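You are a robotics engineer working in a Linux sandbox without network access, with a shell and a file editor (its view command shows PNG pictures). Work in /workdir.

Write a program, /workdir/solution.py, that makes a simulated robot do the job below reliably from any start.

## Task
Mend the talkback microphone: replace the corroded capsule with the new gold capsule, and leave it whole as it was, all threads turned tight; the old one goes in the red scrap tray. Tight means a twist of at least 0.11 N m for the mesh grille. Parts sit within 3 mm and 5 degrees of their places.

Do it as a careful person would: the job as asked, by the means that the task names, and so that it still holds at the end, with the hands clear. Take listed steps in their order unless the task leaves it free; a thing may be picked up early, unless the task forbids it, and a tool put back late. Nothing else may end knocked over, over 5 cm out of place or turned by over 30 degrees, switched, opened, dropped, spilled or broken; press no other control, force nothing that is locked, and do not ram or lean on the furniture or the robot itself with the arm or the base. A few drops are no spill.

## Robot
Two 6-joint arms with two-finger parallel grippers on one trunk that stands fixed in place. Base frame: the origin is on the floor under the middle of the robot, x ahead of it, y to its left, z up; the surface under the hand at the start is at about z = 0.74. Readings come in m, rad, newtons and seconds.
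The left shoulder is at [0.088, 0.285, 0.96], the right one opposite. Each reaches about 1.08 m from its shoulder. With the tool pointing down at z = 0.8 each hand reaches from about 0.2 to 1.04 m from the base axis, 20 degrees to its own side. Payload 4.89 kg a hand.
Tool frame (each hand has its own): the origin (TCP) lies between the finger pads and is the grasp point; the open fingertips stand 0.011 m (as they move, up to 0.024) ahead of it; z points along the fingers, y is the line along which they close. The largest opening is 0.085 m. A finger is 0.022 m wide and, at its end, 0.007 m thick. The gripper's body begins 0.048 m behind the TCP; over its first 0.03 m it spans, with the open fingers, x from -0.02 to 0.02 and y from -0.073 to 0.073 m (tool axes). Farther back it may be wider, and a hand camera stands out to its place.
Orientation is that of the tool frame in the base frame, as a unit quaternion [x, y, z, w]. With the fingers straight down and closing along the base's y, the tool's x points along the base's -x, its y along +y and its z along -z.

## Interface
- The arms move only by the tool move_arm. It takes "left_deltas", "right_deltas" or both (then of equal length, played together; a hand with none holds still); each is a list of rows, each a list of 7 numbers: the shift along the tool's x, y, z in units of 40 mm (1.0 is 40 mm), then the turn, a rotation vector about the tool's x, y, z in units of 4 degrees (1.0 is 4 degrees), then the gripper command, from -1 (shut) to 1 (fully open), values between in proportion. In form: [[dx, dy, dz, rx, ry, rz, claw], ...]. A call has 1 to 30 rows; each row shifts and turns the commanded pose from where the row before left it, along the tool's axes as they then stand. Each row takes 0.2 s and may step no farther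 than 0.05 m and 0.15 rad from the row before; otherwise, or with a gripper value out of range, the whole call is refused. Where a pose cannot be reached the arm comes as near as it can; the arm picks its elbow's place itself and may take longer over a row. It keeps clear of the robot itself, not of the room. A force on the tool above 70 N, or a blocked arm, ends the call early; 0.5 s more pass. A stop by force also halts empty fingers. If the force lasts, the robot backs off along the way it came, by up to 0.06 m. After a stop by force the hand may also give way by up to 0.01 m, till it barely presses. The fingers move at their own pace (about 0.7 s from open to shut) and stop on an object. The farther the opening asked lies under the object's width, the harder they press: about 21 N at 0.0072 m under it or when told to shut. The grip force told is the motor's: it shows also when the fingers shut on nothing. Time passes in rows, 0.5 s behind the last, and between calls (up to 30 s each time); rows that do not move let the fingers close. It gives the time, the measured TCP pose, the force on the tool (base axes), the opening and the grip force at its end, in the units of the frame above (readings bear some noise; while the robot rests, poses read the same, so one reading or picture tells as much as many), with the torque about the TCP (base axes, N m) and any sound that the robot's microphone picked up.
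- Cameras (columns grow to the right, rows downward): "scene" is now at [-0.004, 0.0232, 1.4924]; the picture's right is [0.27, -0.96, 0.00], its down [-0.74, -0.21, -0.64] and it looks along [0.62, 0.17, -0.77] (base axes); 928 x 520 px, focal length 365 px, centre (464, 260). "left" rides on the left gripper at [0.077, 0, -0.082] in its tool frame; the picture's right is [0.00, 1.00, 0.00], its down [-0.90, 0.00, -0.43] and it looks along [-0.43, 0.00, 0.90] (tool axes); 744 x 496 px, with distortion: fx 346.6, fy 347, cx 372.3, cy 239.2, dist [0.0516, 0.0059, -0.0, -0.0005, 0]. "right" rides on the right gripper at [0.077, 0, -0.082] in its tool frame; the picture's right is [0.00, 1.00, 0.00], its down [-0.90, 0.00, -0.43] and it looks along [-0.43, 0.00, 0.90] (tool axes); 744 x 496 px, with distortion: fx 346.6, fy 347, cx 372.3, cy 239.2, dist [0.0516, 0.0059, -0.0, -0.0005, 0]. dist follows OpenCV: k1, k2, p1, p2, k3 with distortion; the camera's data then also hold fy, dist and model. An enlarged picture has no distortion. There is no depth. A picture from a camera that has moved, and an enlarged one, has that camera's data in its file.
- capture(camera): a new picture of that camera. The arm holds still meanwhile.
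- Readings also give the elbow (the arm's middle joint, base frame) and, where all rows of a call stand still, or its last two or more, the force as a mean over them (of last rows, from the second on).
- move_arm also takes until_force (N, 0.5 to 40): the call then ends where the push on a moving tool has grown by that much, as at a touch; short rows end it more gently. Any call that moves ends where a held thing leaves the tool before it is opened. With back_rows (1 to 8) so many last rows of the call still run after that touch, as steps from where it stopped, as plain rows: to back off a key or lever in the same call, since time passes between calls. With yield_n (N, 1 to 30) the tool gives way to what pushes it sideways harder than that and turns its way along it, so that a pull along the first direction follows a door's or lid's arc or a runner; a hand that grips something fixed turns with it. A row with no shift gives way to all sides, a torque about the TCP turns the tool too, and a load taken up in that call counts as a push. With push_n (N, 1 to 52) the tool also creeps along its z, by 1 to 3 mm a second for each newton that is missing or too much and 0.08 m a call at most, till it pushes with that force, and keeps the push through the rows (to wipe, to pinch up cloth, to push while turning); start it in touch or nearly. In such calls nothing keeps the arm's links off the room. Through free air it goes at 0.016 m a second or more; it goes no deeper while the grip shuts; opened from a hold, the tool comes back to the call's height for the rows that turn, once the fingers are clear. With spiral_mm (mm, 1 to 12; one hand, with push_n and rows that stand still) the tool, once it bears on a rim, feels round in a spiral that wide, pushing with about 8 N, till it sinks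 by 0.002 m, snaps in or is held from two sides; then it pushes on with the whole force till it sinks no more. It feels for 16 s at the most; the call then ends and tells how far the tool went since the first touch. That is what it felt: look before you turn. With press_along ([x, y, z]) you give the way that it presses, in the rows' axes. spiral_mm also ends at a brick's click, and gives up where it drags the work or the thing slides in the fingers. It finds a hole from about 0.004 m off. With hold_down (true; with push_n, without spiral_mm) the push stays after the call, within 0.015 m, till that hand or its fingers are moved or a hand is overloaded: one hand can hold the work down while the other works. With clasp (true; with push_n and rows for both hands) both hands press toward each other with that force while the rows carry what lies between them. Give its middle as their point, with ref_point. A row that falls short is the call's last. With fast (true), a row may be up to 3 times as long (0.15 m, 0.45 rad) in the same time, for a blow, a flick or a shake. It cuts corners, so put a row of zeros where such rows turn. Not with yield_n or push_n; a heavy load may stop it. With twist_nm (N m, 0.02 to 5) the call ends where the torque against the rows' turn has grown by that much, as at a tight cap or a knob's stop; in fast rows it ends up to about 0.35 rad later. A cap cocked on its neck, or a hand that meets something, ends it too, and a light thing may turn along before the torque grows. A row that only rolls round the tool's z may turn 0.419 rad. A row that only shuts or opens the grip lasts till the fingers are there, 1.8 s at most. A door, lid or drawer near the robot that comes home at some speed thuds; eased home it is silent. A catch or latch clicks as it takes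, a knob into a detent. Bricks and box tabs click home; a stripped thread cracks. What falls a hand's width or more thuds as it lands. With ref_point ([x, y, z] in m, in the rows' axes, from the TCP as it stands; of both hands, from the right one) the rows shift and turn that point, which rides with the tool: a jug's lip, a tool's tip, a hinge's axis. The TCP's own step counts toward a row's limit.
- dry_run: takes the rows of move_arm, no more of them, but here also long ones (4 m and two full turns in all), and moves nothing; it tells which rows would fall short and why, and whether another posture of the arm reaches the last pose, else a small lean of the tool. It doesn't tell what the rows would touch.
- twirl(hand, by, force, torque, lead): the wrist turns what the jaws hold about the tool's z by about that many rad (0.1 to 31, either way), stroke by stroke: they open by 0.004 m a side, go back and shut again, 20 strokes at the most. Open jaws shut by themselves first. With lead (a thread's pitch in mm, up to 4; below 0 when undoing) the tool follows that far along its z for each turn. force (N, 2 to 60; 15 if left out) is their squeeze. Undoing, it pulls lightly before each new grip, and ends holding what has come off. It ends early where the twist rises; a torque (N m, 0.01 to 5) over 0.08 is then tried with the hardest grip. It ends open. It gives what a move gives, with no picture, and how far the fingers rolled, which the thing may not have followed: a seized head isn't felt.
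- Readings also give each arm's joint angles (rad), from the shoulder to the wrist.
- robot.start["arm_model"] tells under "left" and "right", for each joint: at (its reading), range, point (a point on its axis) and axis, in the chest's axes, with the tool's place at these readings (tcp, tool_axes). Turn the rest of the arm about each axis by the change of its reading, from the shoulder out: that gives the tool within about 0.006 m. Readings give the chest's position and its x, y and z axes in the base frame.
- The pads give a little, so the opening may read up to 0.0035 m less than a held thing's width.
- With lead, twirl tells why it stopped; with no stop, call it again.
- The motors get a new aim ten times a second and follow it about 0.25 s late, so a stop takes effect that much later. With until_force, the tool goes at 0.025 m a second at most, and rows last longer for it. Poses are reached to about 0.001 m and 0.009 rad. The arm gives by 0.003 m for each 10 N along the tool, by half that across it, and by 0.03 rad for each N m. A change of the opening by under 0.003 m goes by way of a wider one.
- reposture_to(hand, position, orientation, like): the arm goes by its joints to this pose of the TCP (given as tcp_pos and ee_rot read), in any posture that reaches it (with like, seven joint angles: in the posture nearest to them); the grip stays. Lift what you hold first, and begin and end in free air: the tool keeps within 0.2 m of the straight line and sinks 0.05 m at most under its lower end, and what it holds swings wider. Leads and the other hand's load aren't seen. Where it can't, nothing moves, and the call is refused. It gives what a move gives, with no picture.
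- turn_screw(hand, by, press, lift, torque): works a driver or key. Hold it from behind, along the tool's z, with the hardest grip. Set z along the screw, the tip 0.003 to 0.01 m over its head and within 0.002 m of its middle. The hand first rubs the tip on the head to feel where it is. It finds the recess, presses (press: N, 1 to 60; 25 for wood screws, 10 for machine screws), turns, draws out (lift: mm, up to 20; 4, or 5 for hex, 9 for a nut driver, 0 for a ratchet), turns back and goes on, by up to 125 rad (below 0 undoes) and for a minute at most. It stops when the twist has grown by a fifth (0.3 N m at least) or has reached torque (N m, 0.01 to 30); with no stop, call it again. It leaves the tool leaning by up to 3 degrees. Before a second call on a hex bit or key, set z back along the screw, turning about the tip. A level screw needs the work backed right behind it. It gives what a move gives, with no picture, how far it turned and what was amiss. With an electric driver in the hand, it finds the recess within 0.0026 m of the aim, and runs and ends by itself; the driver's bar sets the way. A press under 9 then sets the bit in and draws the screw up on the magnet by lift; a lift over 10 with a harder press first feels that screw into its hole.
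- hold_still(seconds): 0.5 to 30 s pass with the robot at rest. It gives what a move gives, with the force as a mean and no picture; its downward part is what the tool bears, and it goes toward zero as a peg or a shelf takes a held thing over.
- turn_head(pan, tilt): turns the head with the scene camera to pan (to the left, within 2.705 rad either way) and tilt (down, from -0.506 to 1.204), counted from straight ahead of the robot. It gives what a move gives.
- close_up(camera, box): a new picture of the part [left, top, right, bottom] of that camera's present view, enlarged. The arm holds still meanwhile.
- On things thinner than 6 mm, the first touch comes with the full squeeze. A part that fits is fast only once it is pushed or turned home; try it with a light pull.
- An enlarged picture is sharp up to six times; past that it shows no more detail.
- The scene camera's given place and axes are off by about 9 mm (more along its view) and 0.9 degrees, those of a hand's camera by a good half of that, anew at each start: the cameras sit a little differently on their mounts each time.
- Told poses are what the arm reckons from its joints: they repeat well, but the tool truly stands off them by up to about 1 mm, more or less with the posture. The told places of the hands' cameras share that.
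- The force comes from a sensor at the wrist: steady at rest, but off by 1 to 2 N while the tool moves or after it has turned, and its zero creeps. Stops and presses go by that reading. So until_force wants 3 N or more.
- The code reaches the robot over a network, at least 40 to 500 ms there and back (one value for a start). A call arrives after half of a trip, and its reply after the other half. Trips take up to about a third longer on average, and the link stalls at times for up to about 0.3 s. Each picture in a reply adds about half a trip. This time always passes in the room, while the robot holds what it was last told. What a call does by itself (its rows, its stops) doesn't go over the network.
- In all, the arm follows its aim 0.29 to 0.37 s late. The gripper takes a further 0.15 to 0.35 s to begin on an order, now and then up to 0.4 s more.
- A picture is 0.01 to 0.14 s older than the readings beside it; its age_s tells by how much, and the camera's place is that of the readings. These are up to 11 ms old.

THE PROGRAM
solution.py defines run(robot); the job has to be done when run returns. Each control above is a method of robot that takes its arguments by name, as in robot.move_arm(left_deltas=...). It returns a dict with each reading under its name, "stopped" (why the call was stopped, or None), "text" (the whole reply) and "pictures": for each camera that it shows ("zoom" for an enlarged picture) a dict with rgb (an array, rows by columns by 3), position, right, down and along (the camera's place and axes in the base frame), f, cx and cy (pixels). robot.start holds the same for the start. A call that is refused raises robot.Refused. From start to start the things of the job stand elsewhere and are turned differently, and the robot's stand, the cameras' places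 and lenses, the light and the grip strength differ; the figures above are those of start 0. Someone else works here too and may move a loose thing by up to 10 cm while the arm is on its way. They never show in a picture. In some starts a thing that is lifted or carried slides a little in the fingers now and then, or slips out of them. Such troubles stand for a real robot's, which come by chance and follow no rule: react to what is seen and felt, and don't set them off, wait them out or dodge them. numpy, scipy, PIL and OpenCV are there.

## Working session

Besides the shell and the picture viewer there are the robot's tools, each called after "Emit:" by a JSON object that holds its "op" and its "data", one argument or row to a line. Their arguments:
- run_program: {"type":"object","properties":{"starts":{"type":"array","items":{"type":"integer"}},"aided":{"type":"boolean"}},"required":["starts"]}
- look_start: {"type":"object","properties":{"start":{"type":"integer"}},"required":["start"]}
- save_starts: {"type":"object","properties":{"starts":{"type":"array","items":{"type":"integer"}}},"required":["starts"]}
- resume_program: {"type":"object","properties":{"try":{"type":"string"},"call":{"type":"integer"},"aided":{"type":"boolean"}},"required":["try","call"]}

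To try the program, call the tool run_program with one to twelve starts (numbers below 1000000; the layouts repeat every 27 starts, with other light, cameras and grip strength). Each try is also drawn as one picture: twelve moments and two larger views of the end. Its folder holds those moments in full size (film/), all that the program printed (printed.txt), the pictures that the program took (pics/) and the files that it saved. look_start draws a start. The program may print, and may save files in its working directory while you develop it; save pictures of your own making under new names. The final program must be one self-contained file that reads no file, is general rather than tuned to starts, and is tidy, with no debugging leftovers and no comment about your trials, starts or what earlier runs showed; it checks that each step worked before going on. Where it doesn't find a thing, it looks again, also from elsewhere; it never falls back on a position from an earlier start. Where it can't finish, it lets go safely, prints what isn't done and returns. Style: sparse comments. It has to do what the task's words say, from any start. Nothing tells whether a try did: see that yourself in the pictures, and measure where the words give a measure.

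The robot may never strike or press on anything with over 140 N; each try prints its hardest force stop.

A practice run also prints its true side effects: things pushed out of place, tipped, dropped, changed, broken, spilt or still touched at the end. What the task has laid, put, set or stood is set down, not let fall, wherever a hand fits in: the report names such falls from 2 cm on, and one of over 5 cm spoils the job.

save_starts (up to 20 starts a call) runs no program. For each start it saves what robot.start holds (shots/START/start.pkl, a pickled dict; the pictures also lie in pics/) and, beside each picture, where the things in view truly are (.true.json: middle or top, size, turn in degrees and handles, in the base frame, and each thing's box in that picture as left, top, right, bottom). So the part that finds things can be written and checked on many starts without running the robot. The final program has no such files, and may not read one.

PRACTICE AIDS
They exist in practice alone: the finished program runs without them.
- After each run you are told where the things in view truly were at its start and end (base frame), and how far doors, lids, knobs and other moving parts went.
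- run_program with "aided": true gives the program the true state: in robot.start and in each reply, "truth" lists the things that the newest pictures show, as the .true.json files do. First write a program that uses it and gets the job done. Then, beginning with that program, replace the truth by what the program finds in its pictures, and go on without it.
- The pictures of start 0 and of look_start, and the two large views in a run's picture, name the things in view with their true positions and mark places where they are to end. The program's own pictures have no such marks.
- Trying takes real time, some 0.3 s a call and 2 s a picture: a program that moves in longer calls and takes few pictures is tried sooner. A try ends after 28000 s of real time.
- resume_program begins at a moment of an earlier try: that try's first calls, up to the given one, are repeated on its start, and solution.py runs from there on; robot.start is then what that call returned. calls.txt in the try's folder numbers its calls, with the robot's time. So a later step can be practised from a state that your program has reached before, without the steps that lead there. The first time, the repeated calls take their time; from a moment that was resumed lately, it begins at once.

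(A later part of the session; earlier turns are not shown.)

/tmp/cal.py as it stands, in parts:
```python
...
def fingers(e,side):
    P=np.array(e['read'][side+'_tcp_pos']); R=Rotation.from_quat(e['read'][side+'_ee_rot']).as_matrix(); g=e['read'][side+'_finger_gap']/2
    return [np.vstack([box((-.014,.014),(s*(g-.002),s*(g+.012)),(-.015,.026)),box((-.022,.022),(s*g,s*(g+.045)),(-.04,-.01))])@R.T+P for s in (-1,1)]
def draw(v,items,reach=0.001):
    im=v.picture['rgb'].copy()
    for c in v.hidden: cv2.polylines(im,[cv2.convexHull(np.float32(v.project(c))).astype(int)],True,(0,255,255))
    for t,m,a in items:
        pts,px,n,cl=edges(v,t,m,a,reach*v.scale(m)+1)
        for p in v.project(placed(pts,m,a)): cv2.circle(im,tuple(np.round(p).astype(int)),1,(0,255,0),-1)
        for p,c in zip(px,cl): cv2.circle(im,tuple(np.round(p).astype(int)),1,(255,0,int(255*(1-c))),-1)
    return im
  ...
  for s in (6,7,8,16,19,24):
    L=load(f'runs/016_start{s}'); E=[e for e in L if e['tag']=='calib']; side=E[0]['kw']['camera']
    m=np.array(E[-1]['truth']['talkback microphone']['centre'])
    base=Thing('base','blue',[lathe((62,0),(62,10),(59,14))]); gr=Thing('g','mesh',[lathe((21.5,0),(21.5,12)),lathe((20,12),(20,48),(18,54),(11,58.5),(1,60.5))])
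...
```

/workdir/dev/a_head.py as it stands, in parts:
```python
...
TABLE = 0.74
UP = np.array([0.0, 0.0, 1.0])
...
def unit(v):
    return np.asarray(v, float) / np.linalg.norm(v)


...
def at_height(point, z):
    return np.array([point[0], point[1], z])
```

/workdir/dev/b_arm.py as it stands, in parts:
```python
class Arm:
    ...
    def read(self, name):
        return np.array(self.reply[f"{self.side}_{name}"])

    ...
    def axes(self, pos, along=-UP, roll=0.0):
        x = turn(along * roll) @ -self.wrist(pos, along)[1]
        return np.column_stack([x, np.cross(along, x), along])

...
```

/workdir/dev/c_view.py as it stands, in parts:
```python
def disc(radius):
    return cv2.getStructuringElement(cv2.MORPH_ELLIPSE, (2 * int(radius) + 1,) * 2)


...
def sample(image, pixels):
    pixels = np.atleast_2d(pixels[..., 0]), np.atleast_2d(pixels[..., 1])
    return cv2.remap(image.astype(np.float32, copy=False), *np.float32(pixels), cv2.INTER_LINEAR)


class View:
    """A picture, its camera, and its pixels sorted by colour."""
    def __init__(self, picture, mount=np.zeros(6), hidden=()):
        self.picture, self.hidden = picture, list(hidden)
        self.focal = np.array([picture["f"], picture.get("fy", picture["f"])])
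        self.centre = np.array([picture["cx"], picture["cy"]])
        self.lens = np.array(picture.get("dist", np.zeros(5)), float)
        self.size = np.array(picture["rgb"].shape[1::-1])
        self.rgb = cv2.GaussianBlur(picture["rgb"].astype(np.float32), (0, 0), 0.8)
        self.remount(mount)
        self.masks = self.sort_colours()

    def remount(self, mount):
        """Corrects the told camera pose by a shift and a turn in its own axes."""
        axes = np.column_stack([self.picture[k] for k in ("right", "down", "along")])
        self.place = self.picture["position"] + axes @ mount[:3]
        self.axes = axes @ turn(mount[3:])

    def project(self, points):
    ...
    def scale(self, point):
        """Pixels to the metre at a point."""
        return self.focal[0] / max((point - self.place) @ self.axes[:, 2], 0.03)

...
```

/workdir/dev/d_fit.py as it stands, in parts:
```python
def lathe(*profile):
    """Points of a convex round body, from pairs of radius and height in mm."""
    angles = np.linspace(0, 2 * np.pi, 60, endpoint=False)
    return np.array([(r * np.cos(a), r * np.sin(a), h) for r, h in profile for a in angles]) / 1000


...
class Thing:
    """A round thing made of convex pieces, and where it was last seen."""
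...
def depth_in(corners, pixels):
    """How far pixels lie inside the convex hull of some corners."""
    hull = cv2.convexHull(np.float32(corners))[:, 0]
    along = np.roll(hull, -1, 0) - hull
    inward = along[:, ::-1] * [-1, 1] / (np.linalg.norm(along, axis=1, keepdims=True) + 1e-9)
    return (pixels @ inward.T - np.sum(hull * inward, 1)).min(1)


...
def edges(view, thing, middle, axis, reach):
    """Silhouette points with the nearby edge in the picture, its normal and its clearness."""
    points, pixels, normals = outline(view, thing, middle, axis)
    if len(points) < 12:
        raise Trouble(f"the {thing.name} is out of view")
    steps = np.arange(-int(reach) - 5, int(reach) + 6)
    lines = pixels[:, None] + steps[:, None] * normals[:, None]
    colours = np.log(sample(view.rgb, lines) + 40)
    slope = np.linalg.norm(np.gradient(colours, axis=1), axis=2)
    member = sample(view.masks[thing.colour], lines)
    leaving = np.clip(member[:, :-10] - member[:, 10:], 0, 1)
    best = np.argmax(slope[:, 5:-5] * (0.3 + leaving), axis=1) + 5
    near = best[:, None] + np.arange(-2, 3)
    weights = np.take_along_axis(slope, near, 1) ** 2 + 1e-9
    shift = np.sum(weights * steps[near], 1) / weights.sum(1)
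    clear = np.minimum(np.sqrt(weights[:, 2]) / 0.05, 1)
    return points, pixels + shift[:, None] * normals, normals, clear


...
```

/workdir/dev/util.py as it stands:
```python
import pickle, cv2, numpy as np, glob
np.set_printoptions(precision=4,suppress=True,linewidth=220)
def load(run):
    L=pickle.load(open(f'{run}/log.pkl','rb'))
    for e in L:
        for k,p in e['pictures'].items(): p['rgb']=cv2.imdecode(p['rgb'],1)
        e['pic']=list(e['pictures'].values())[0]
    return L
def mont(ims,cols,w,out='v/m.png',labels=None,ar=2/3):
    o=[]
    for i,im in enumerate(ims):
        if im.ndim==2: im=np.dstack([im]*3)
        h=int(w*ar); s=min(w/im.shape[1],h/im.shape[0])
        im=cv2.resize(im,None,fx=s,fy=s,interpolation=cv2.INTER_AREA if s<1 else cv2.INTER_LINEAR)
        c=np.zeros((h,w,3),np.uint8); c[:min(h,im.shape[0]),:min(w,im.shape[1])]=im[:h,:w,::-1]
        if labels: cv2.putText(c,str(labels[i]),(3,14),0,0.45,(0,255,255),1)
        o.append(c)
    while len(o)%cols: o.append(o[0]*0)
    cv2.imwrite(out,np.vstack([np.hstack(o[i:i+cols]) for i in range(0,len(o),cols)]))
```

View /workdir/v/m.png

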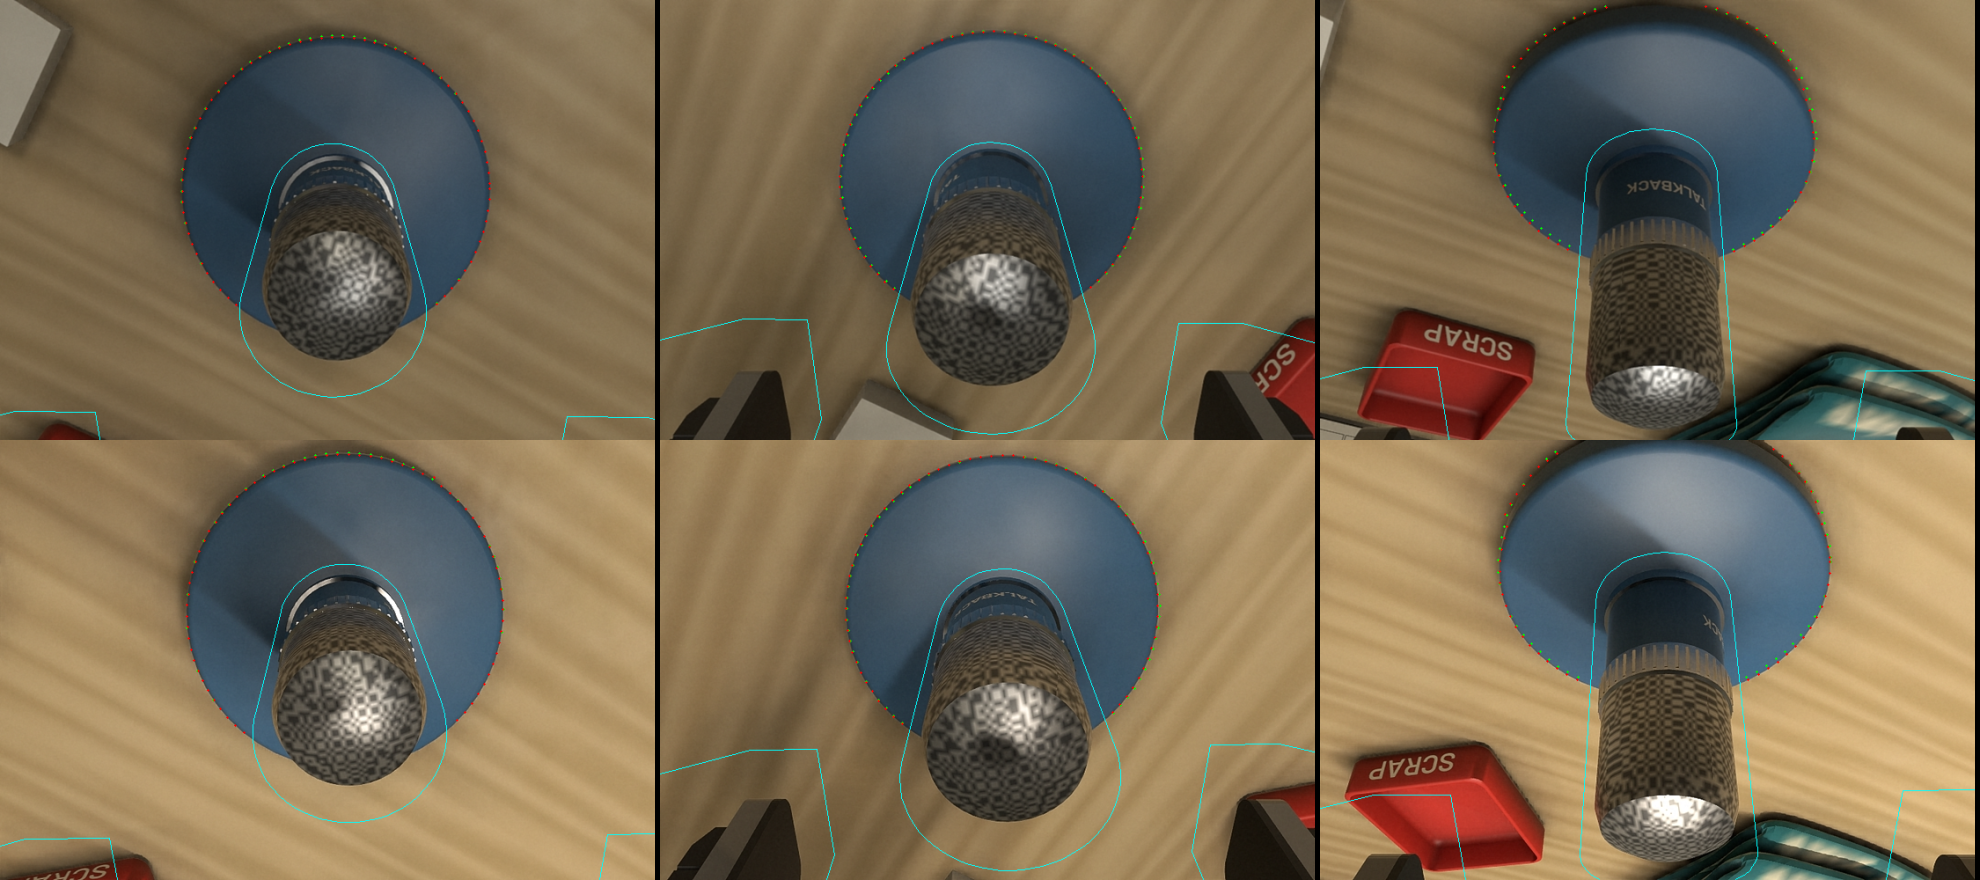

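```bash
cd /workdir; sed -i 's/self.centre = np.array(\[picture\["cx"\], picture\["cy"\]\])/self.centre = np.array([picture["cx"], picture["cy"]]) - 0.5/' dev/c_view.py
python3 - <<'E'
import re
s=open('dev/d_fit.py').read()
s=s.replace('''    colours = np.log(sample(view.rgb, lines) + 40)
''','''    colours = sample(view.rgb, lines)
    colours /= colours.mean((1, 2), keepdims=True) + 40
''')
open('dev/d_fit.py','w').write(s)
E
cp /tmp/cal.py dev/cal.py
cat > /tmp/geo.py <<'E'
import sys; sys.path.insert(0,'dev')
from cal import *
P0=dict(b0=61.5,b1=1.5,b2=10,b3=59,b4=14, g0=21.5,g1=12,g2=20,g3=48,g4=18,g5=54,g6=11,g7=58.5, n0=19,n1=16,n2=58,n3=68)
def things(p):
    p=dict(zip(P0,p))
    base=Thing('base','blue',[lathe((p['b0'],0),(62,p['b1']),(62,p['b2']),(p['b3'],p['b4']),(19,25))])
    gr=Thing('g','mesh',[lathe((p['g0'],0),(p['g0'],p['g1'])),lathe((p['g2'],11),(p['g2'],p['g3']),(p['g4'],p['g5']),(p['g6'],p['g7']),(1,60.5))])
    nk=Thing('n','paper',[lathe((p['n0'],0),(p['n0'],p['n2']-25)),lathe((p['n1'],30),(p['n1'],p['n3']-25))])
    return dict(base=(base,0.74),gr=(gr,0.798),nk=(nk,0.765))
runs=[]
for s in (6,7,8,16,19,24):
    L=load(f'runs/016_start{s}'); E=[e for e in L if e['tag'] in('calib','bare')]; side=E[0]['kw']['camera']
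    m=np.array(E[3]['truth']['talkback microphone']['centre']);m2=np.array(E[-1]['truth']['talkback microphone']['centre'])
    obs=[]
    for i,e in enumerate(E):
        mm=m if i<6 else m2
        v=View(e['pic'],hidden=fingers(e,side)); w=View(e['pic'],hidden=fingers(e,side)+[lathe((25,20),(25,122 if i<6 else 70))+at_height(mm,TABLE)])
        g=[0,0,0,0,1,2,3,4][i]
        obs+=[(w,'base',g,mm),(v,'gr' if i<6 else 'nk',g,mm)]
    runs.append(obs)
NP=len(P0); NR=6+15
def pose(T,o,x):
    t,z=T[o[1]]; d=x[6:9]*[1,1,0]+(x[6+3*o[2]:9+3*o[2]] if o[2] else 0)
    return t,at_height(o[3],z+t.height/2)+d*1e-3
def mnt(x): return np.r_[x[:3]*1e-3,np.radians(x[3:6])]
X=np.r_[list(P0.values()),np.zeros(NR*len(runs))]
from scipy.sparse import lil_matrix
for reach in (.012,.005,.002,.0012,.001,.0008):
    T=things(X[:NP]); F=[]
    for r,obs in enumerate(runs):
        x=X[NP+r*NR:][:NR]; f=[]
        for o in obs:
            o[0].remount(mnt(x)); t,m=pose(T,o,x); f.append(edges(o[0],t,m,UP,reach*o[0].scale(m)+1))
        F.append(f)
    def rr(T,r,x,raw=False):
        out=[]
        for o,f in zip(runs[r],F[r]):
            o[0].remount(mnt(x)); t,m=pose(T,o,x)
            d=np.max([depth_in(o[0].project(p+m),f[1]) for p in t.pieces],0)/o[0].scale(m)
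            e=d/(0.25*reach); out.append(d*1000 if raw else f[3]*np.sign(e)*np.sqrt(np.log1p(e*e))*(reach<.003 or o[1]=='base'))
        if raw: return out
        return np.concatenate(out+[x/np.r_[[4]*3,[.4]*3,3,3,1,[.3]*12]])
    def res(X):
        T=things(X[:NP]); return np.concatenate([rr(T,r,X[NP+r*NR:][:NR]) for r in range(len(runs))]+[(X[:NP]-list(P0.values()))*(1 if reach<.003 else 100)])
    n=[len(rr(T,r,X[NP+r*NR:][:NR])) for r in range(len(runs))]
    S=lil_matrix((sum(n)+NP,len(X))); S[:,:NP]=1
    for r in range(len(runs)): S[sum(n[:r]):sum(n[:r+1]),NP+r*NR:NP+(r+1)*NR]=1
    X=least_squares(lambda y:res(y-100),X+100,jac_sparsity=S,max_nfev=8,diff_step=2e-4,x_scale='jac',tr_options=dict(atol=1e-10,btol=1e-10,maxiter=2000)).x-100
    print(reach,dict(zip(P0,X[:NP].round(2).tolist())))
T=things(X[:NP]); ims=[]
for r,obs in enumerate(runs):
    x=X[NP+r*NR:][:NR]; print(x.round(2)); print('    ',np.round([np.median(abs(d)) for d in rr(T,r,x,True)],2))
    if r in (1,3):
      for i in (3,9,13): t,m=pose(T,obs[i],x); ims.append(draw(obs[i][0],[(t,m,UP),(*pose(T,obs[i-1],x),UP)]))
pickle.dump({s:mnt(X[NP+r*NR:][:NR]) for r,s in enumerate((6,7,8,16,19,24))},open('dev/mounts.pkl','wb'))
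mont(ims,3,660)
E
time python3 /tmp/geo.py
```

```text
0.012 {'b0': 61.5, 'b1': 1.5, 'b2': 10.0, 'b3': 59.0, 'b4': 14.0, 'g0': 21.5, 'g1': 12.0, 'g2': 20.0, 'g3': 48.0, 'g4': 18.0, 'g5': 54.0, 'g6': 11.0, 'g7': 58.5, 'n0': 19.0, 'n1': 16.0, 'n2': 58.0, 'n3': 68.0}
0.005 {'b0': 61.5, 'b1': 1.5, 'b2': 10.0, 'b3': 59.0, 'b4': 14.0, 'g0': 21.5, 'g1': 12.0, 'g2': 20.0, 'g3': 48.0, 'g4': 18.0, 'g5': 54.0, 'g6': 11.0, 'g7': 58.5, 'n0': 19.0, 'n1': 16.0, 'n2': 58.0, 'n3': 68.0}
0.002 {'b0': 61.81, 'b1': 4.14, 'b2': 9.59, 'b3': 60.74, 'b4': 12.5, 'g0': 21.96, 'g1': 11.35, 'g2': 19.72, 'g3': 47.8, 'g4': 19.62, 'g5': 53.3, 'g6': 11.79, 'g7': 58.56, 'n0': 20.13, 'n1': 16.27, 'n2': 56.85, 'n3': 66.18}
0.0012 {'b0': 61.75, 'b1': 5.37, 'b2': 9.54, 'b3': 60.8, 'b4': 12.34, 'g0': 22.1, 'g1': 11.11, 'g2': 19.63, 'g3': 47.92, 'g4': 19.61, 'g5': 53.49, 'g6': 11.78, 'g7': 58.54, 'n0': 20.22, 'n1': 16.27, 'n2': 57.02, 'n3': 66.16}
0.001 {'b0': 61.74, 'b1': 5.61, 'b2': 9.54, 'b3': 60.81, 'b4': 12.32, 'g0': 22.11, 'g1': 11.01, 'g2': 19.58, 'g3': 47.98, 'g4': 19.61, 'g5': 53.51, 'g6': 11.76, 'g7': 58.54, 'n0': 20.24, 'n1': 16.26, 'n2': 57.02, 'n3': 66.15}
0.0008 {'b0': 61.74, 'b1': 5.69, 'b2': 9.54, 'b3': 60.81, 'b4': 12.3, 'g0': 22.12, 'g1': 10.9, 'g2': 19.48, 'g3': 48.0, 'g4': 19.61, 'g5': 53.52, 'g6': 11.72, 'g7': 58.53, 'n0': 20.23, 'n1': 16.25, 'n2': 57.01, 'n3': 66.15}
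[-2.38  3.34  3.13  0.17 -0.01 -0.99 -0.16 -0.31  0.    0.19 -0.14  0.66  1.4  -0.45  0.01  0.96  0.31  0.02  1.32  0.2   0.72]
     [0.1  0.27 0.07 0.2  0.07 0.17 0.09 0.14 0.3  0.24 0.04 0.49 0.07 0.16 0.27 0.08]
[-1.94 -0.84 -0.88  0.38  0.34 -0.83  0.28  0.95  0.    0.33 -0.34  0.54  1.1  -0.48  0.38 -0.04 -0.04 -0.25  0.83 -0.25  0.68]
     [0.35 0.4  0.05 0.26 0.09 0.16 0.07 0.15 0.3  0.36 0.04 0.49 0.06 0.12 0.43 0.25]
[-3.31 -7.67 -2.28  0.77  0.12 -0.7  -0.11  0.28  0.    0.22 -0.37  0.73  0.94 -0.46  0.1   0.62  0.36  0.02  1.17  0.07  0.8 ]
     [0.11 0.24 0.05 0.15 0.06 0.14 0.07 0.1  0.27 0.26 0.05 0.26 0.07 0.12 0.41 0.2 ]
[-4.83  2.02  5.36  0.01 -0.13 -0.57  0.09  0.24  0.    0.55 -0.21  0.87  1.42 -0.61  0.12  0.1   0.05 -0.14  1.05 -0.03  0.85]
     [0.09 0.24 0.05 0.22 0.06 0.15 0.29 0.21 0.38 0.22 0.07 0.49 0.11 0.18 0.32 0.09]
[-7.65  1.32 -3.61 -0.46  0.6  -0.5   0.17 -0.97  0.    0.45 -0.17  0.91  1.22 -0.51  0.04  0.39 -0.   -0.05  1.3  -0.3   0.76]
     [0.15 0.36 0.09 0.07 0.07 0.17 0.06 0.18 0.26 0.28 0.07 0.49 0.09 0.16 0.36 0.12]
[-1.38  0.73  3.93  0.52  0.71 -0.36 -0.96 -0.14  0.    0.39 -0.11  0.67  1.25 -0.48 -0.01  0.22 -0.04 -0.1   0.98 -0.43  0.22]
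     [0.07 0.15 0.06 0.17 0.12 0.1  0.05 0.1  0.25 0.23 0.05 0.51 0.06 0.1  0.4  0.11]
real	0m41.310s
user	0m38.130s
sys	0m1.764s
```

View /workdir/v/m.png

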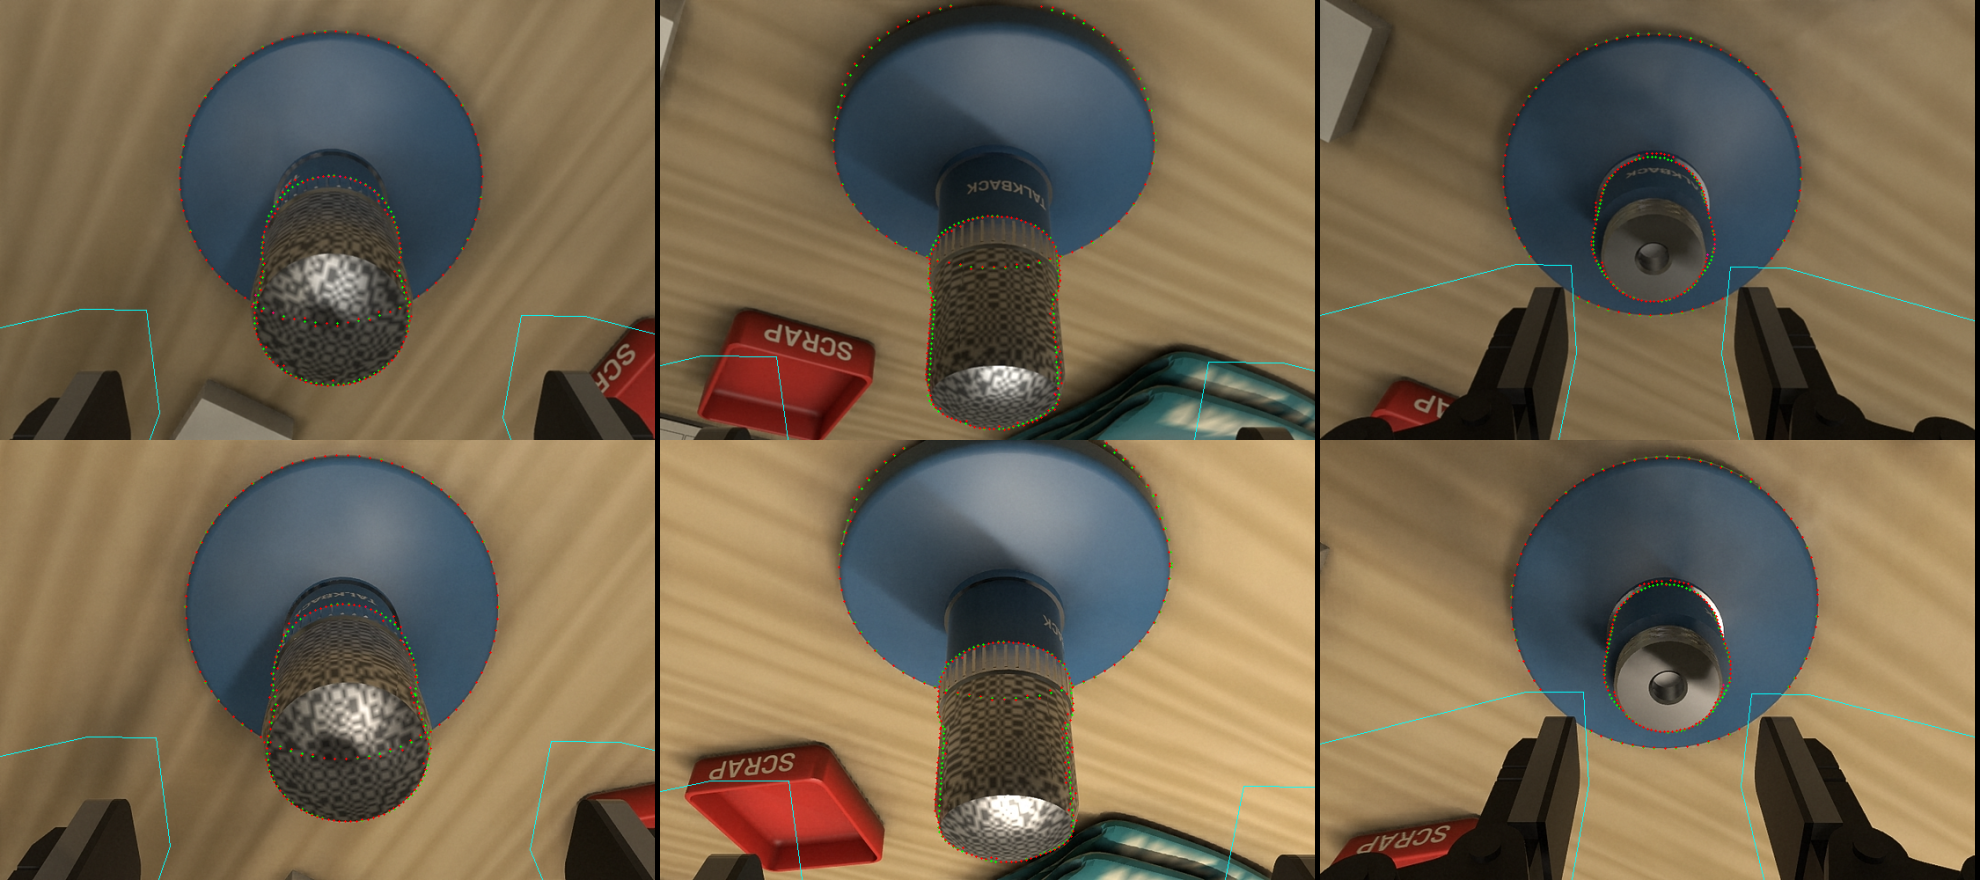

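```bash
cd /workdir; cat > /tmp/a.py <<'E'
import sys; sys.path.insert(0,'dev')
from cal import *
M=pickle.load(open('dev/mounts.pkl','rb'))
L=load('runs/016_start16'); E=[e for e in L if e['tag'] in('calib','bare')]
g=lambda im:(255*(im/255.)**0.6).astype(np.uint8)
ims=[g(E[7]['pic']['rgb'][0:200,170:470]),g(E[0]['pic']['rgb'][20:220,170:470]),g(E[3]['pic']['rgb'][0:200,170:470])]
# rectified side views of lying parts
for s,tag,name,k in ((7,'down mesh grille','mesh grille',3),(7,'down gold capsule','gold capsule',3),(7,'down mesh grille','mesh grille',5)):
    L=load(f'runs/016_start{s}'); e=[e for e in L if e['tag']==tag][k]; v=View(e['pic'],M[s]); c=np.array(e['truth'][name]['centre'])
    r=unit(v.axes[:,0]*[1,1,0]); d=unit(c-v.place); dn=unit(np.cross(d,r))
    X,Y=np.meshgrid(np.arange(-330,330)/8e3,np.arange(-220,220)/8e3)
    im=g(sample(e['pic']['rgb'],v.project(c+X[...,None]*r+Y[...,None]*dn)))
    im[20::40,::3]=(0,255,0); im[::3,10::40]=(0,255,0); ims.append(im)
mont(ims,3,660)
E
python3 /tmp/a.py
```

```text
(no output)
```

View /workdir/v/m.png

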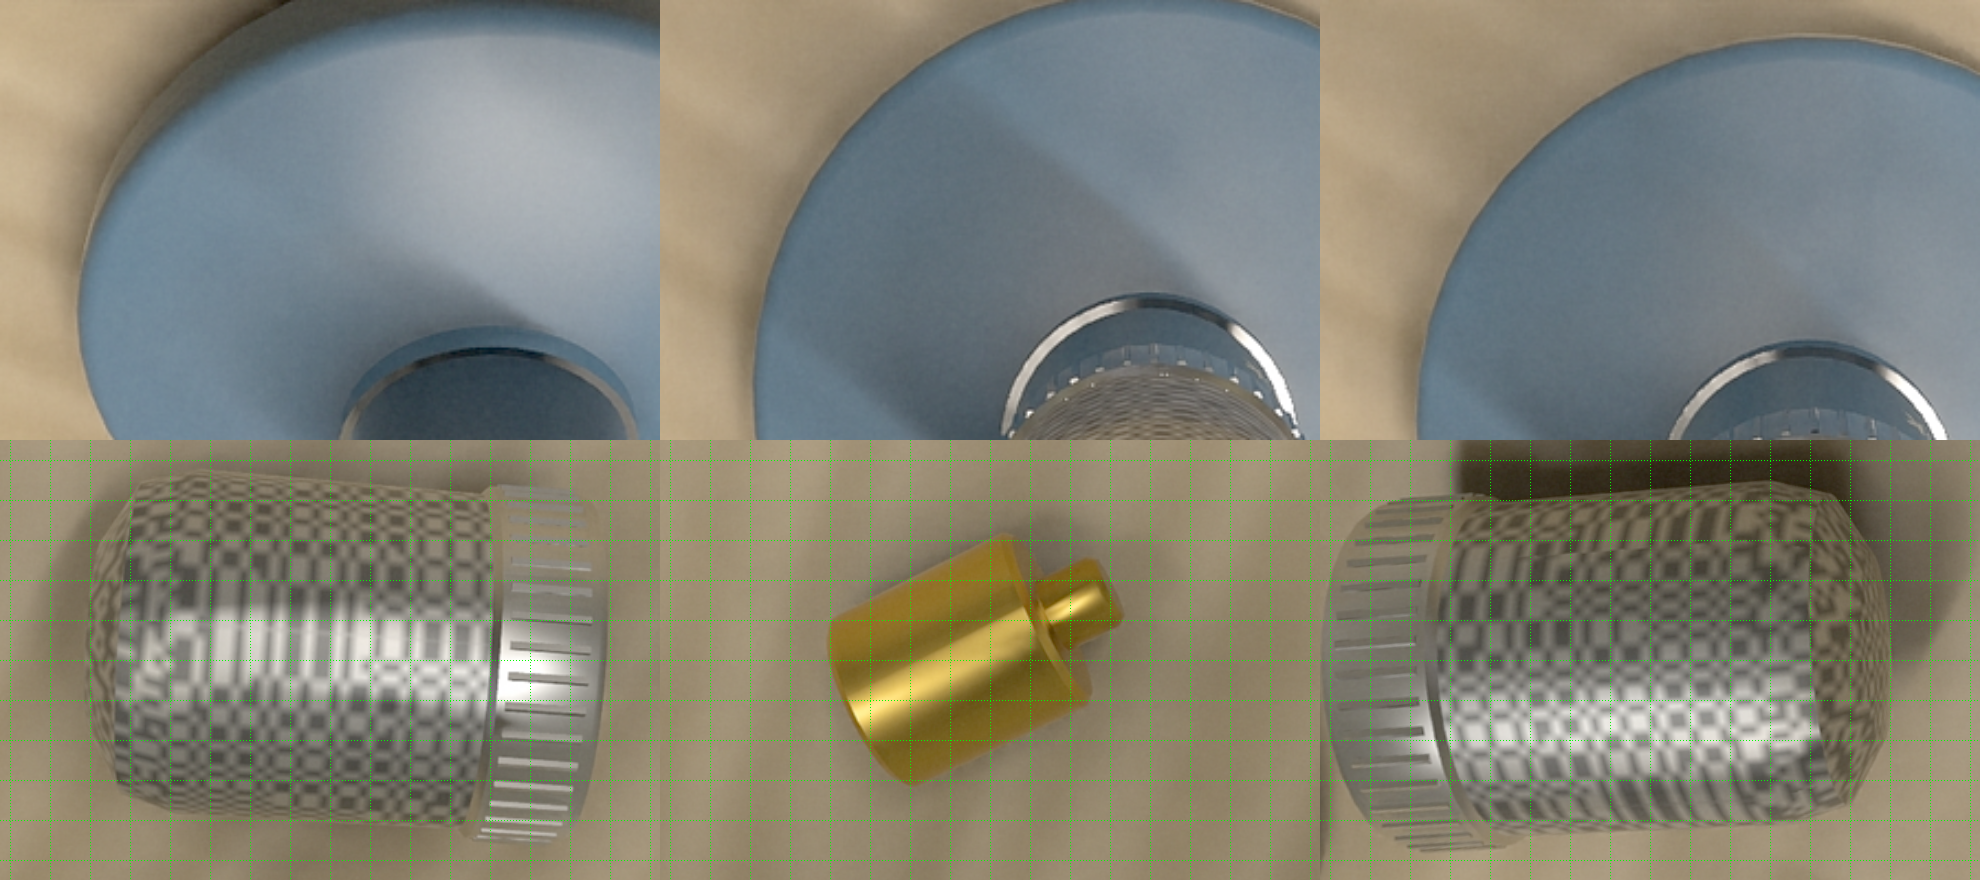

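```bash
cd /workdir; cat > /tmp/a.py <<'E'
import sys; sys.path.insert(0,'dev')
from cal import *
ims=[]
for s in (6,7,8,16,19,24):
    L=load(f'runs/016_start{s}')
    e=[e for e in L if e['tag']=='calib'][0]; wood=np.median(e['pic']['rgb'][:,:120].reshape(-1,3),0); print(wood)
    for tag,k in (('calib',1),('up mesh grille',0),('held mesh grille',1),('down mesh grille',1),('after mesh grille',0)):
        E=[e for e in L if e['tag']==tag]
        if not E: ims+=[ims[-1]*0]*2; continue
        im=E[k]['pic']['rgb']; f=cv2.GaussianBlur(im.astype(np.float32),(0,0),1.5)/wood+0.02
        c=np.log(f[...,2]/f[...,0])
        g=np.log(cv2.GaussianBlur(im[...,1].astype(np.float32),(0,0),0.8)+12); r=cv2.morphologyEx(g,cv2.MORPH_CLOSE,disc(5))-cv2.morphologyEx(g,cv2.MORPH_OPEN,disc(5))
        ims+=[np.clip(c*400+50,0,255).astype(np.uint8),np.clip(r*600,0,255).astype(np.uint8)]
mont([i[:,110:-110] for i in ims],10,200,ar=1)
E
python3 /tmp/a.py
```

```text
[127. 107.  76.]
[117.  98.  69.]
[156. 136.  99.]
[166. 138.  96.]
[181. 159. 110.]
[142. 114.  80.]
```

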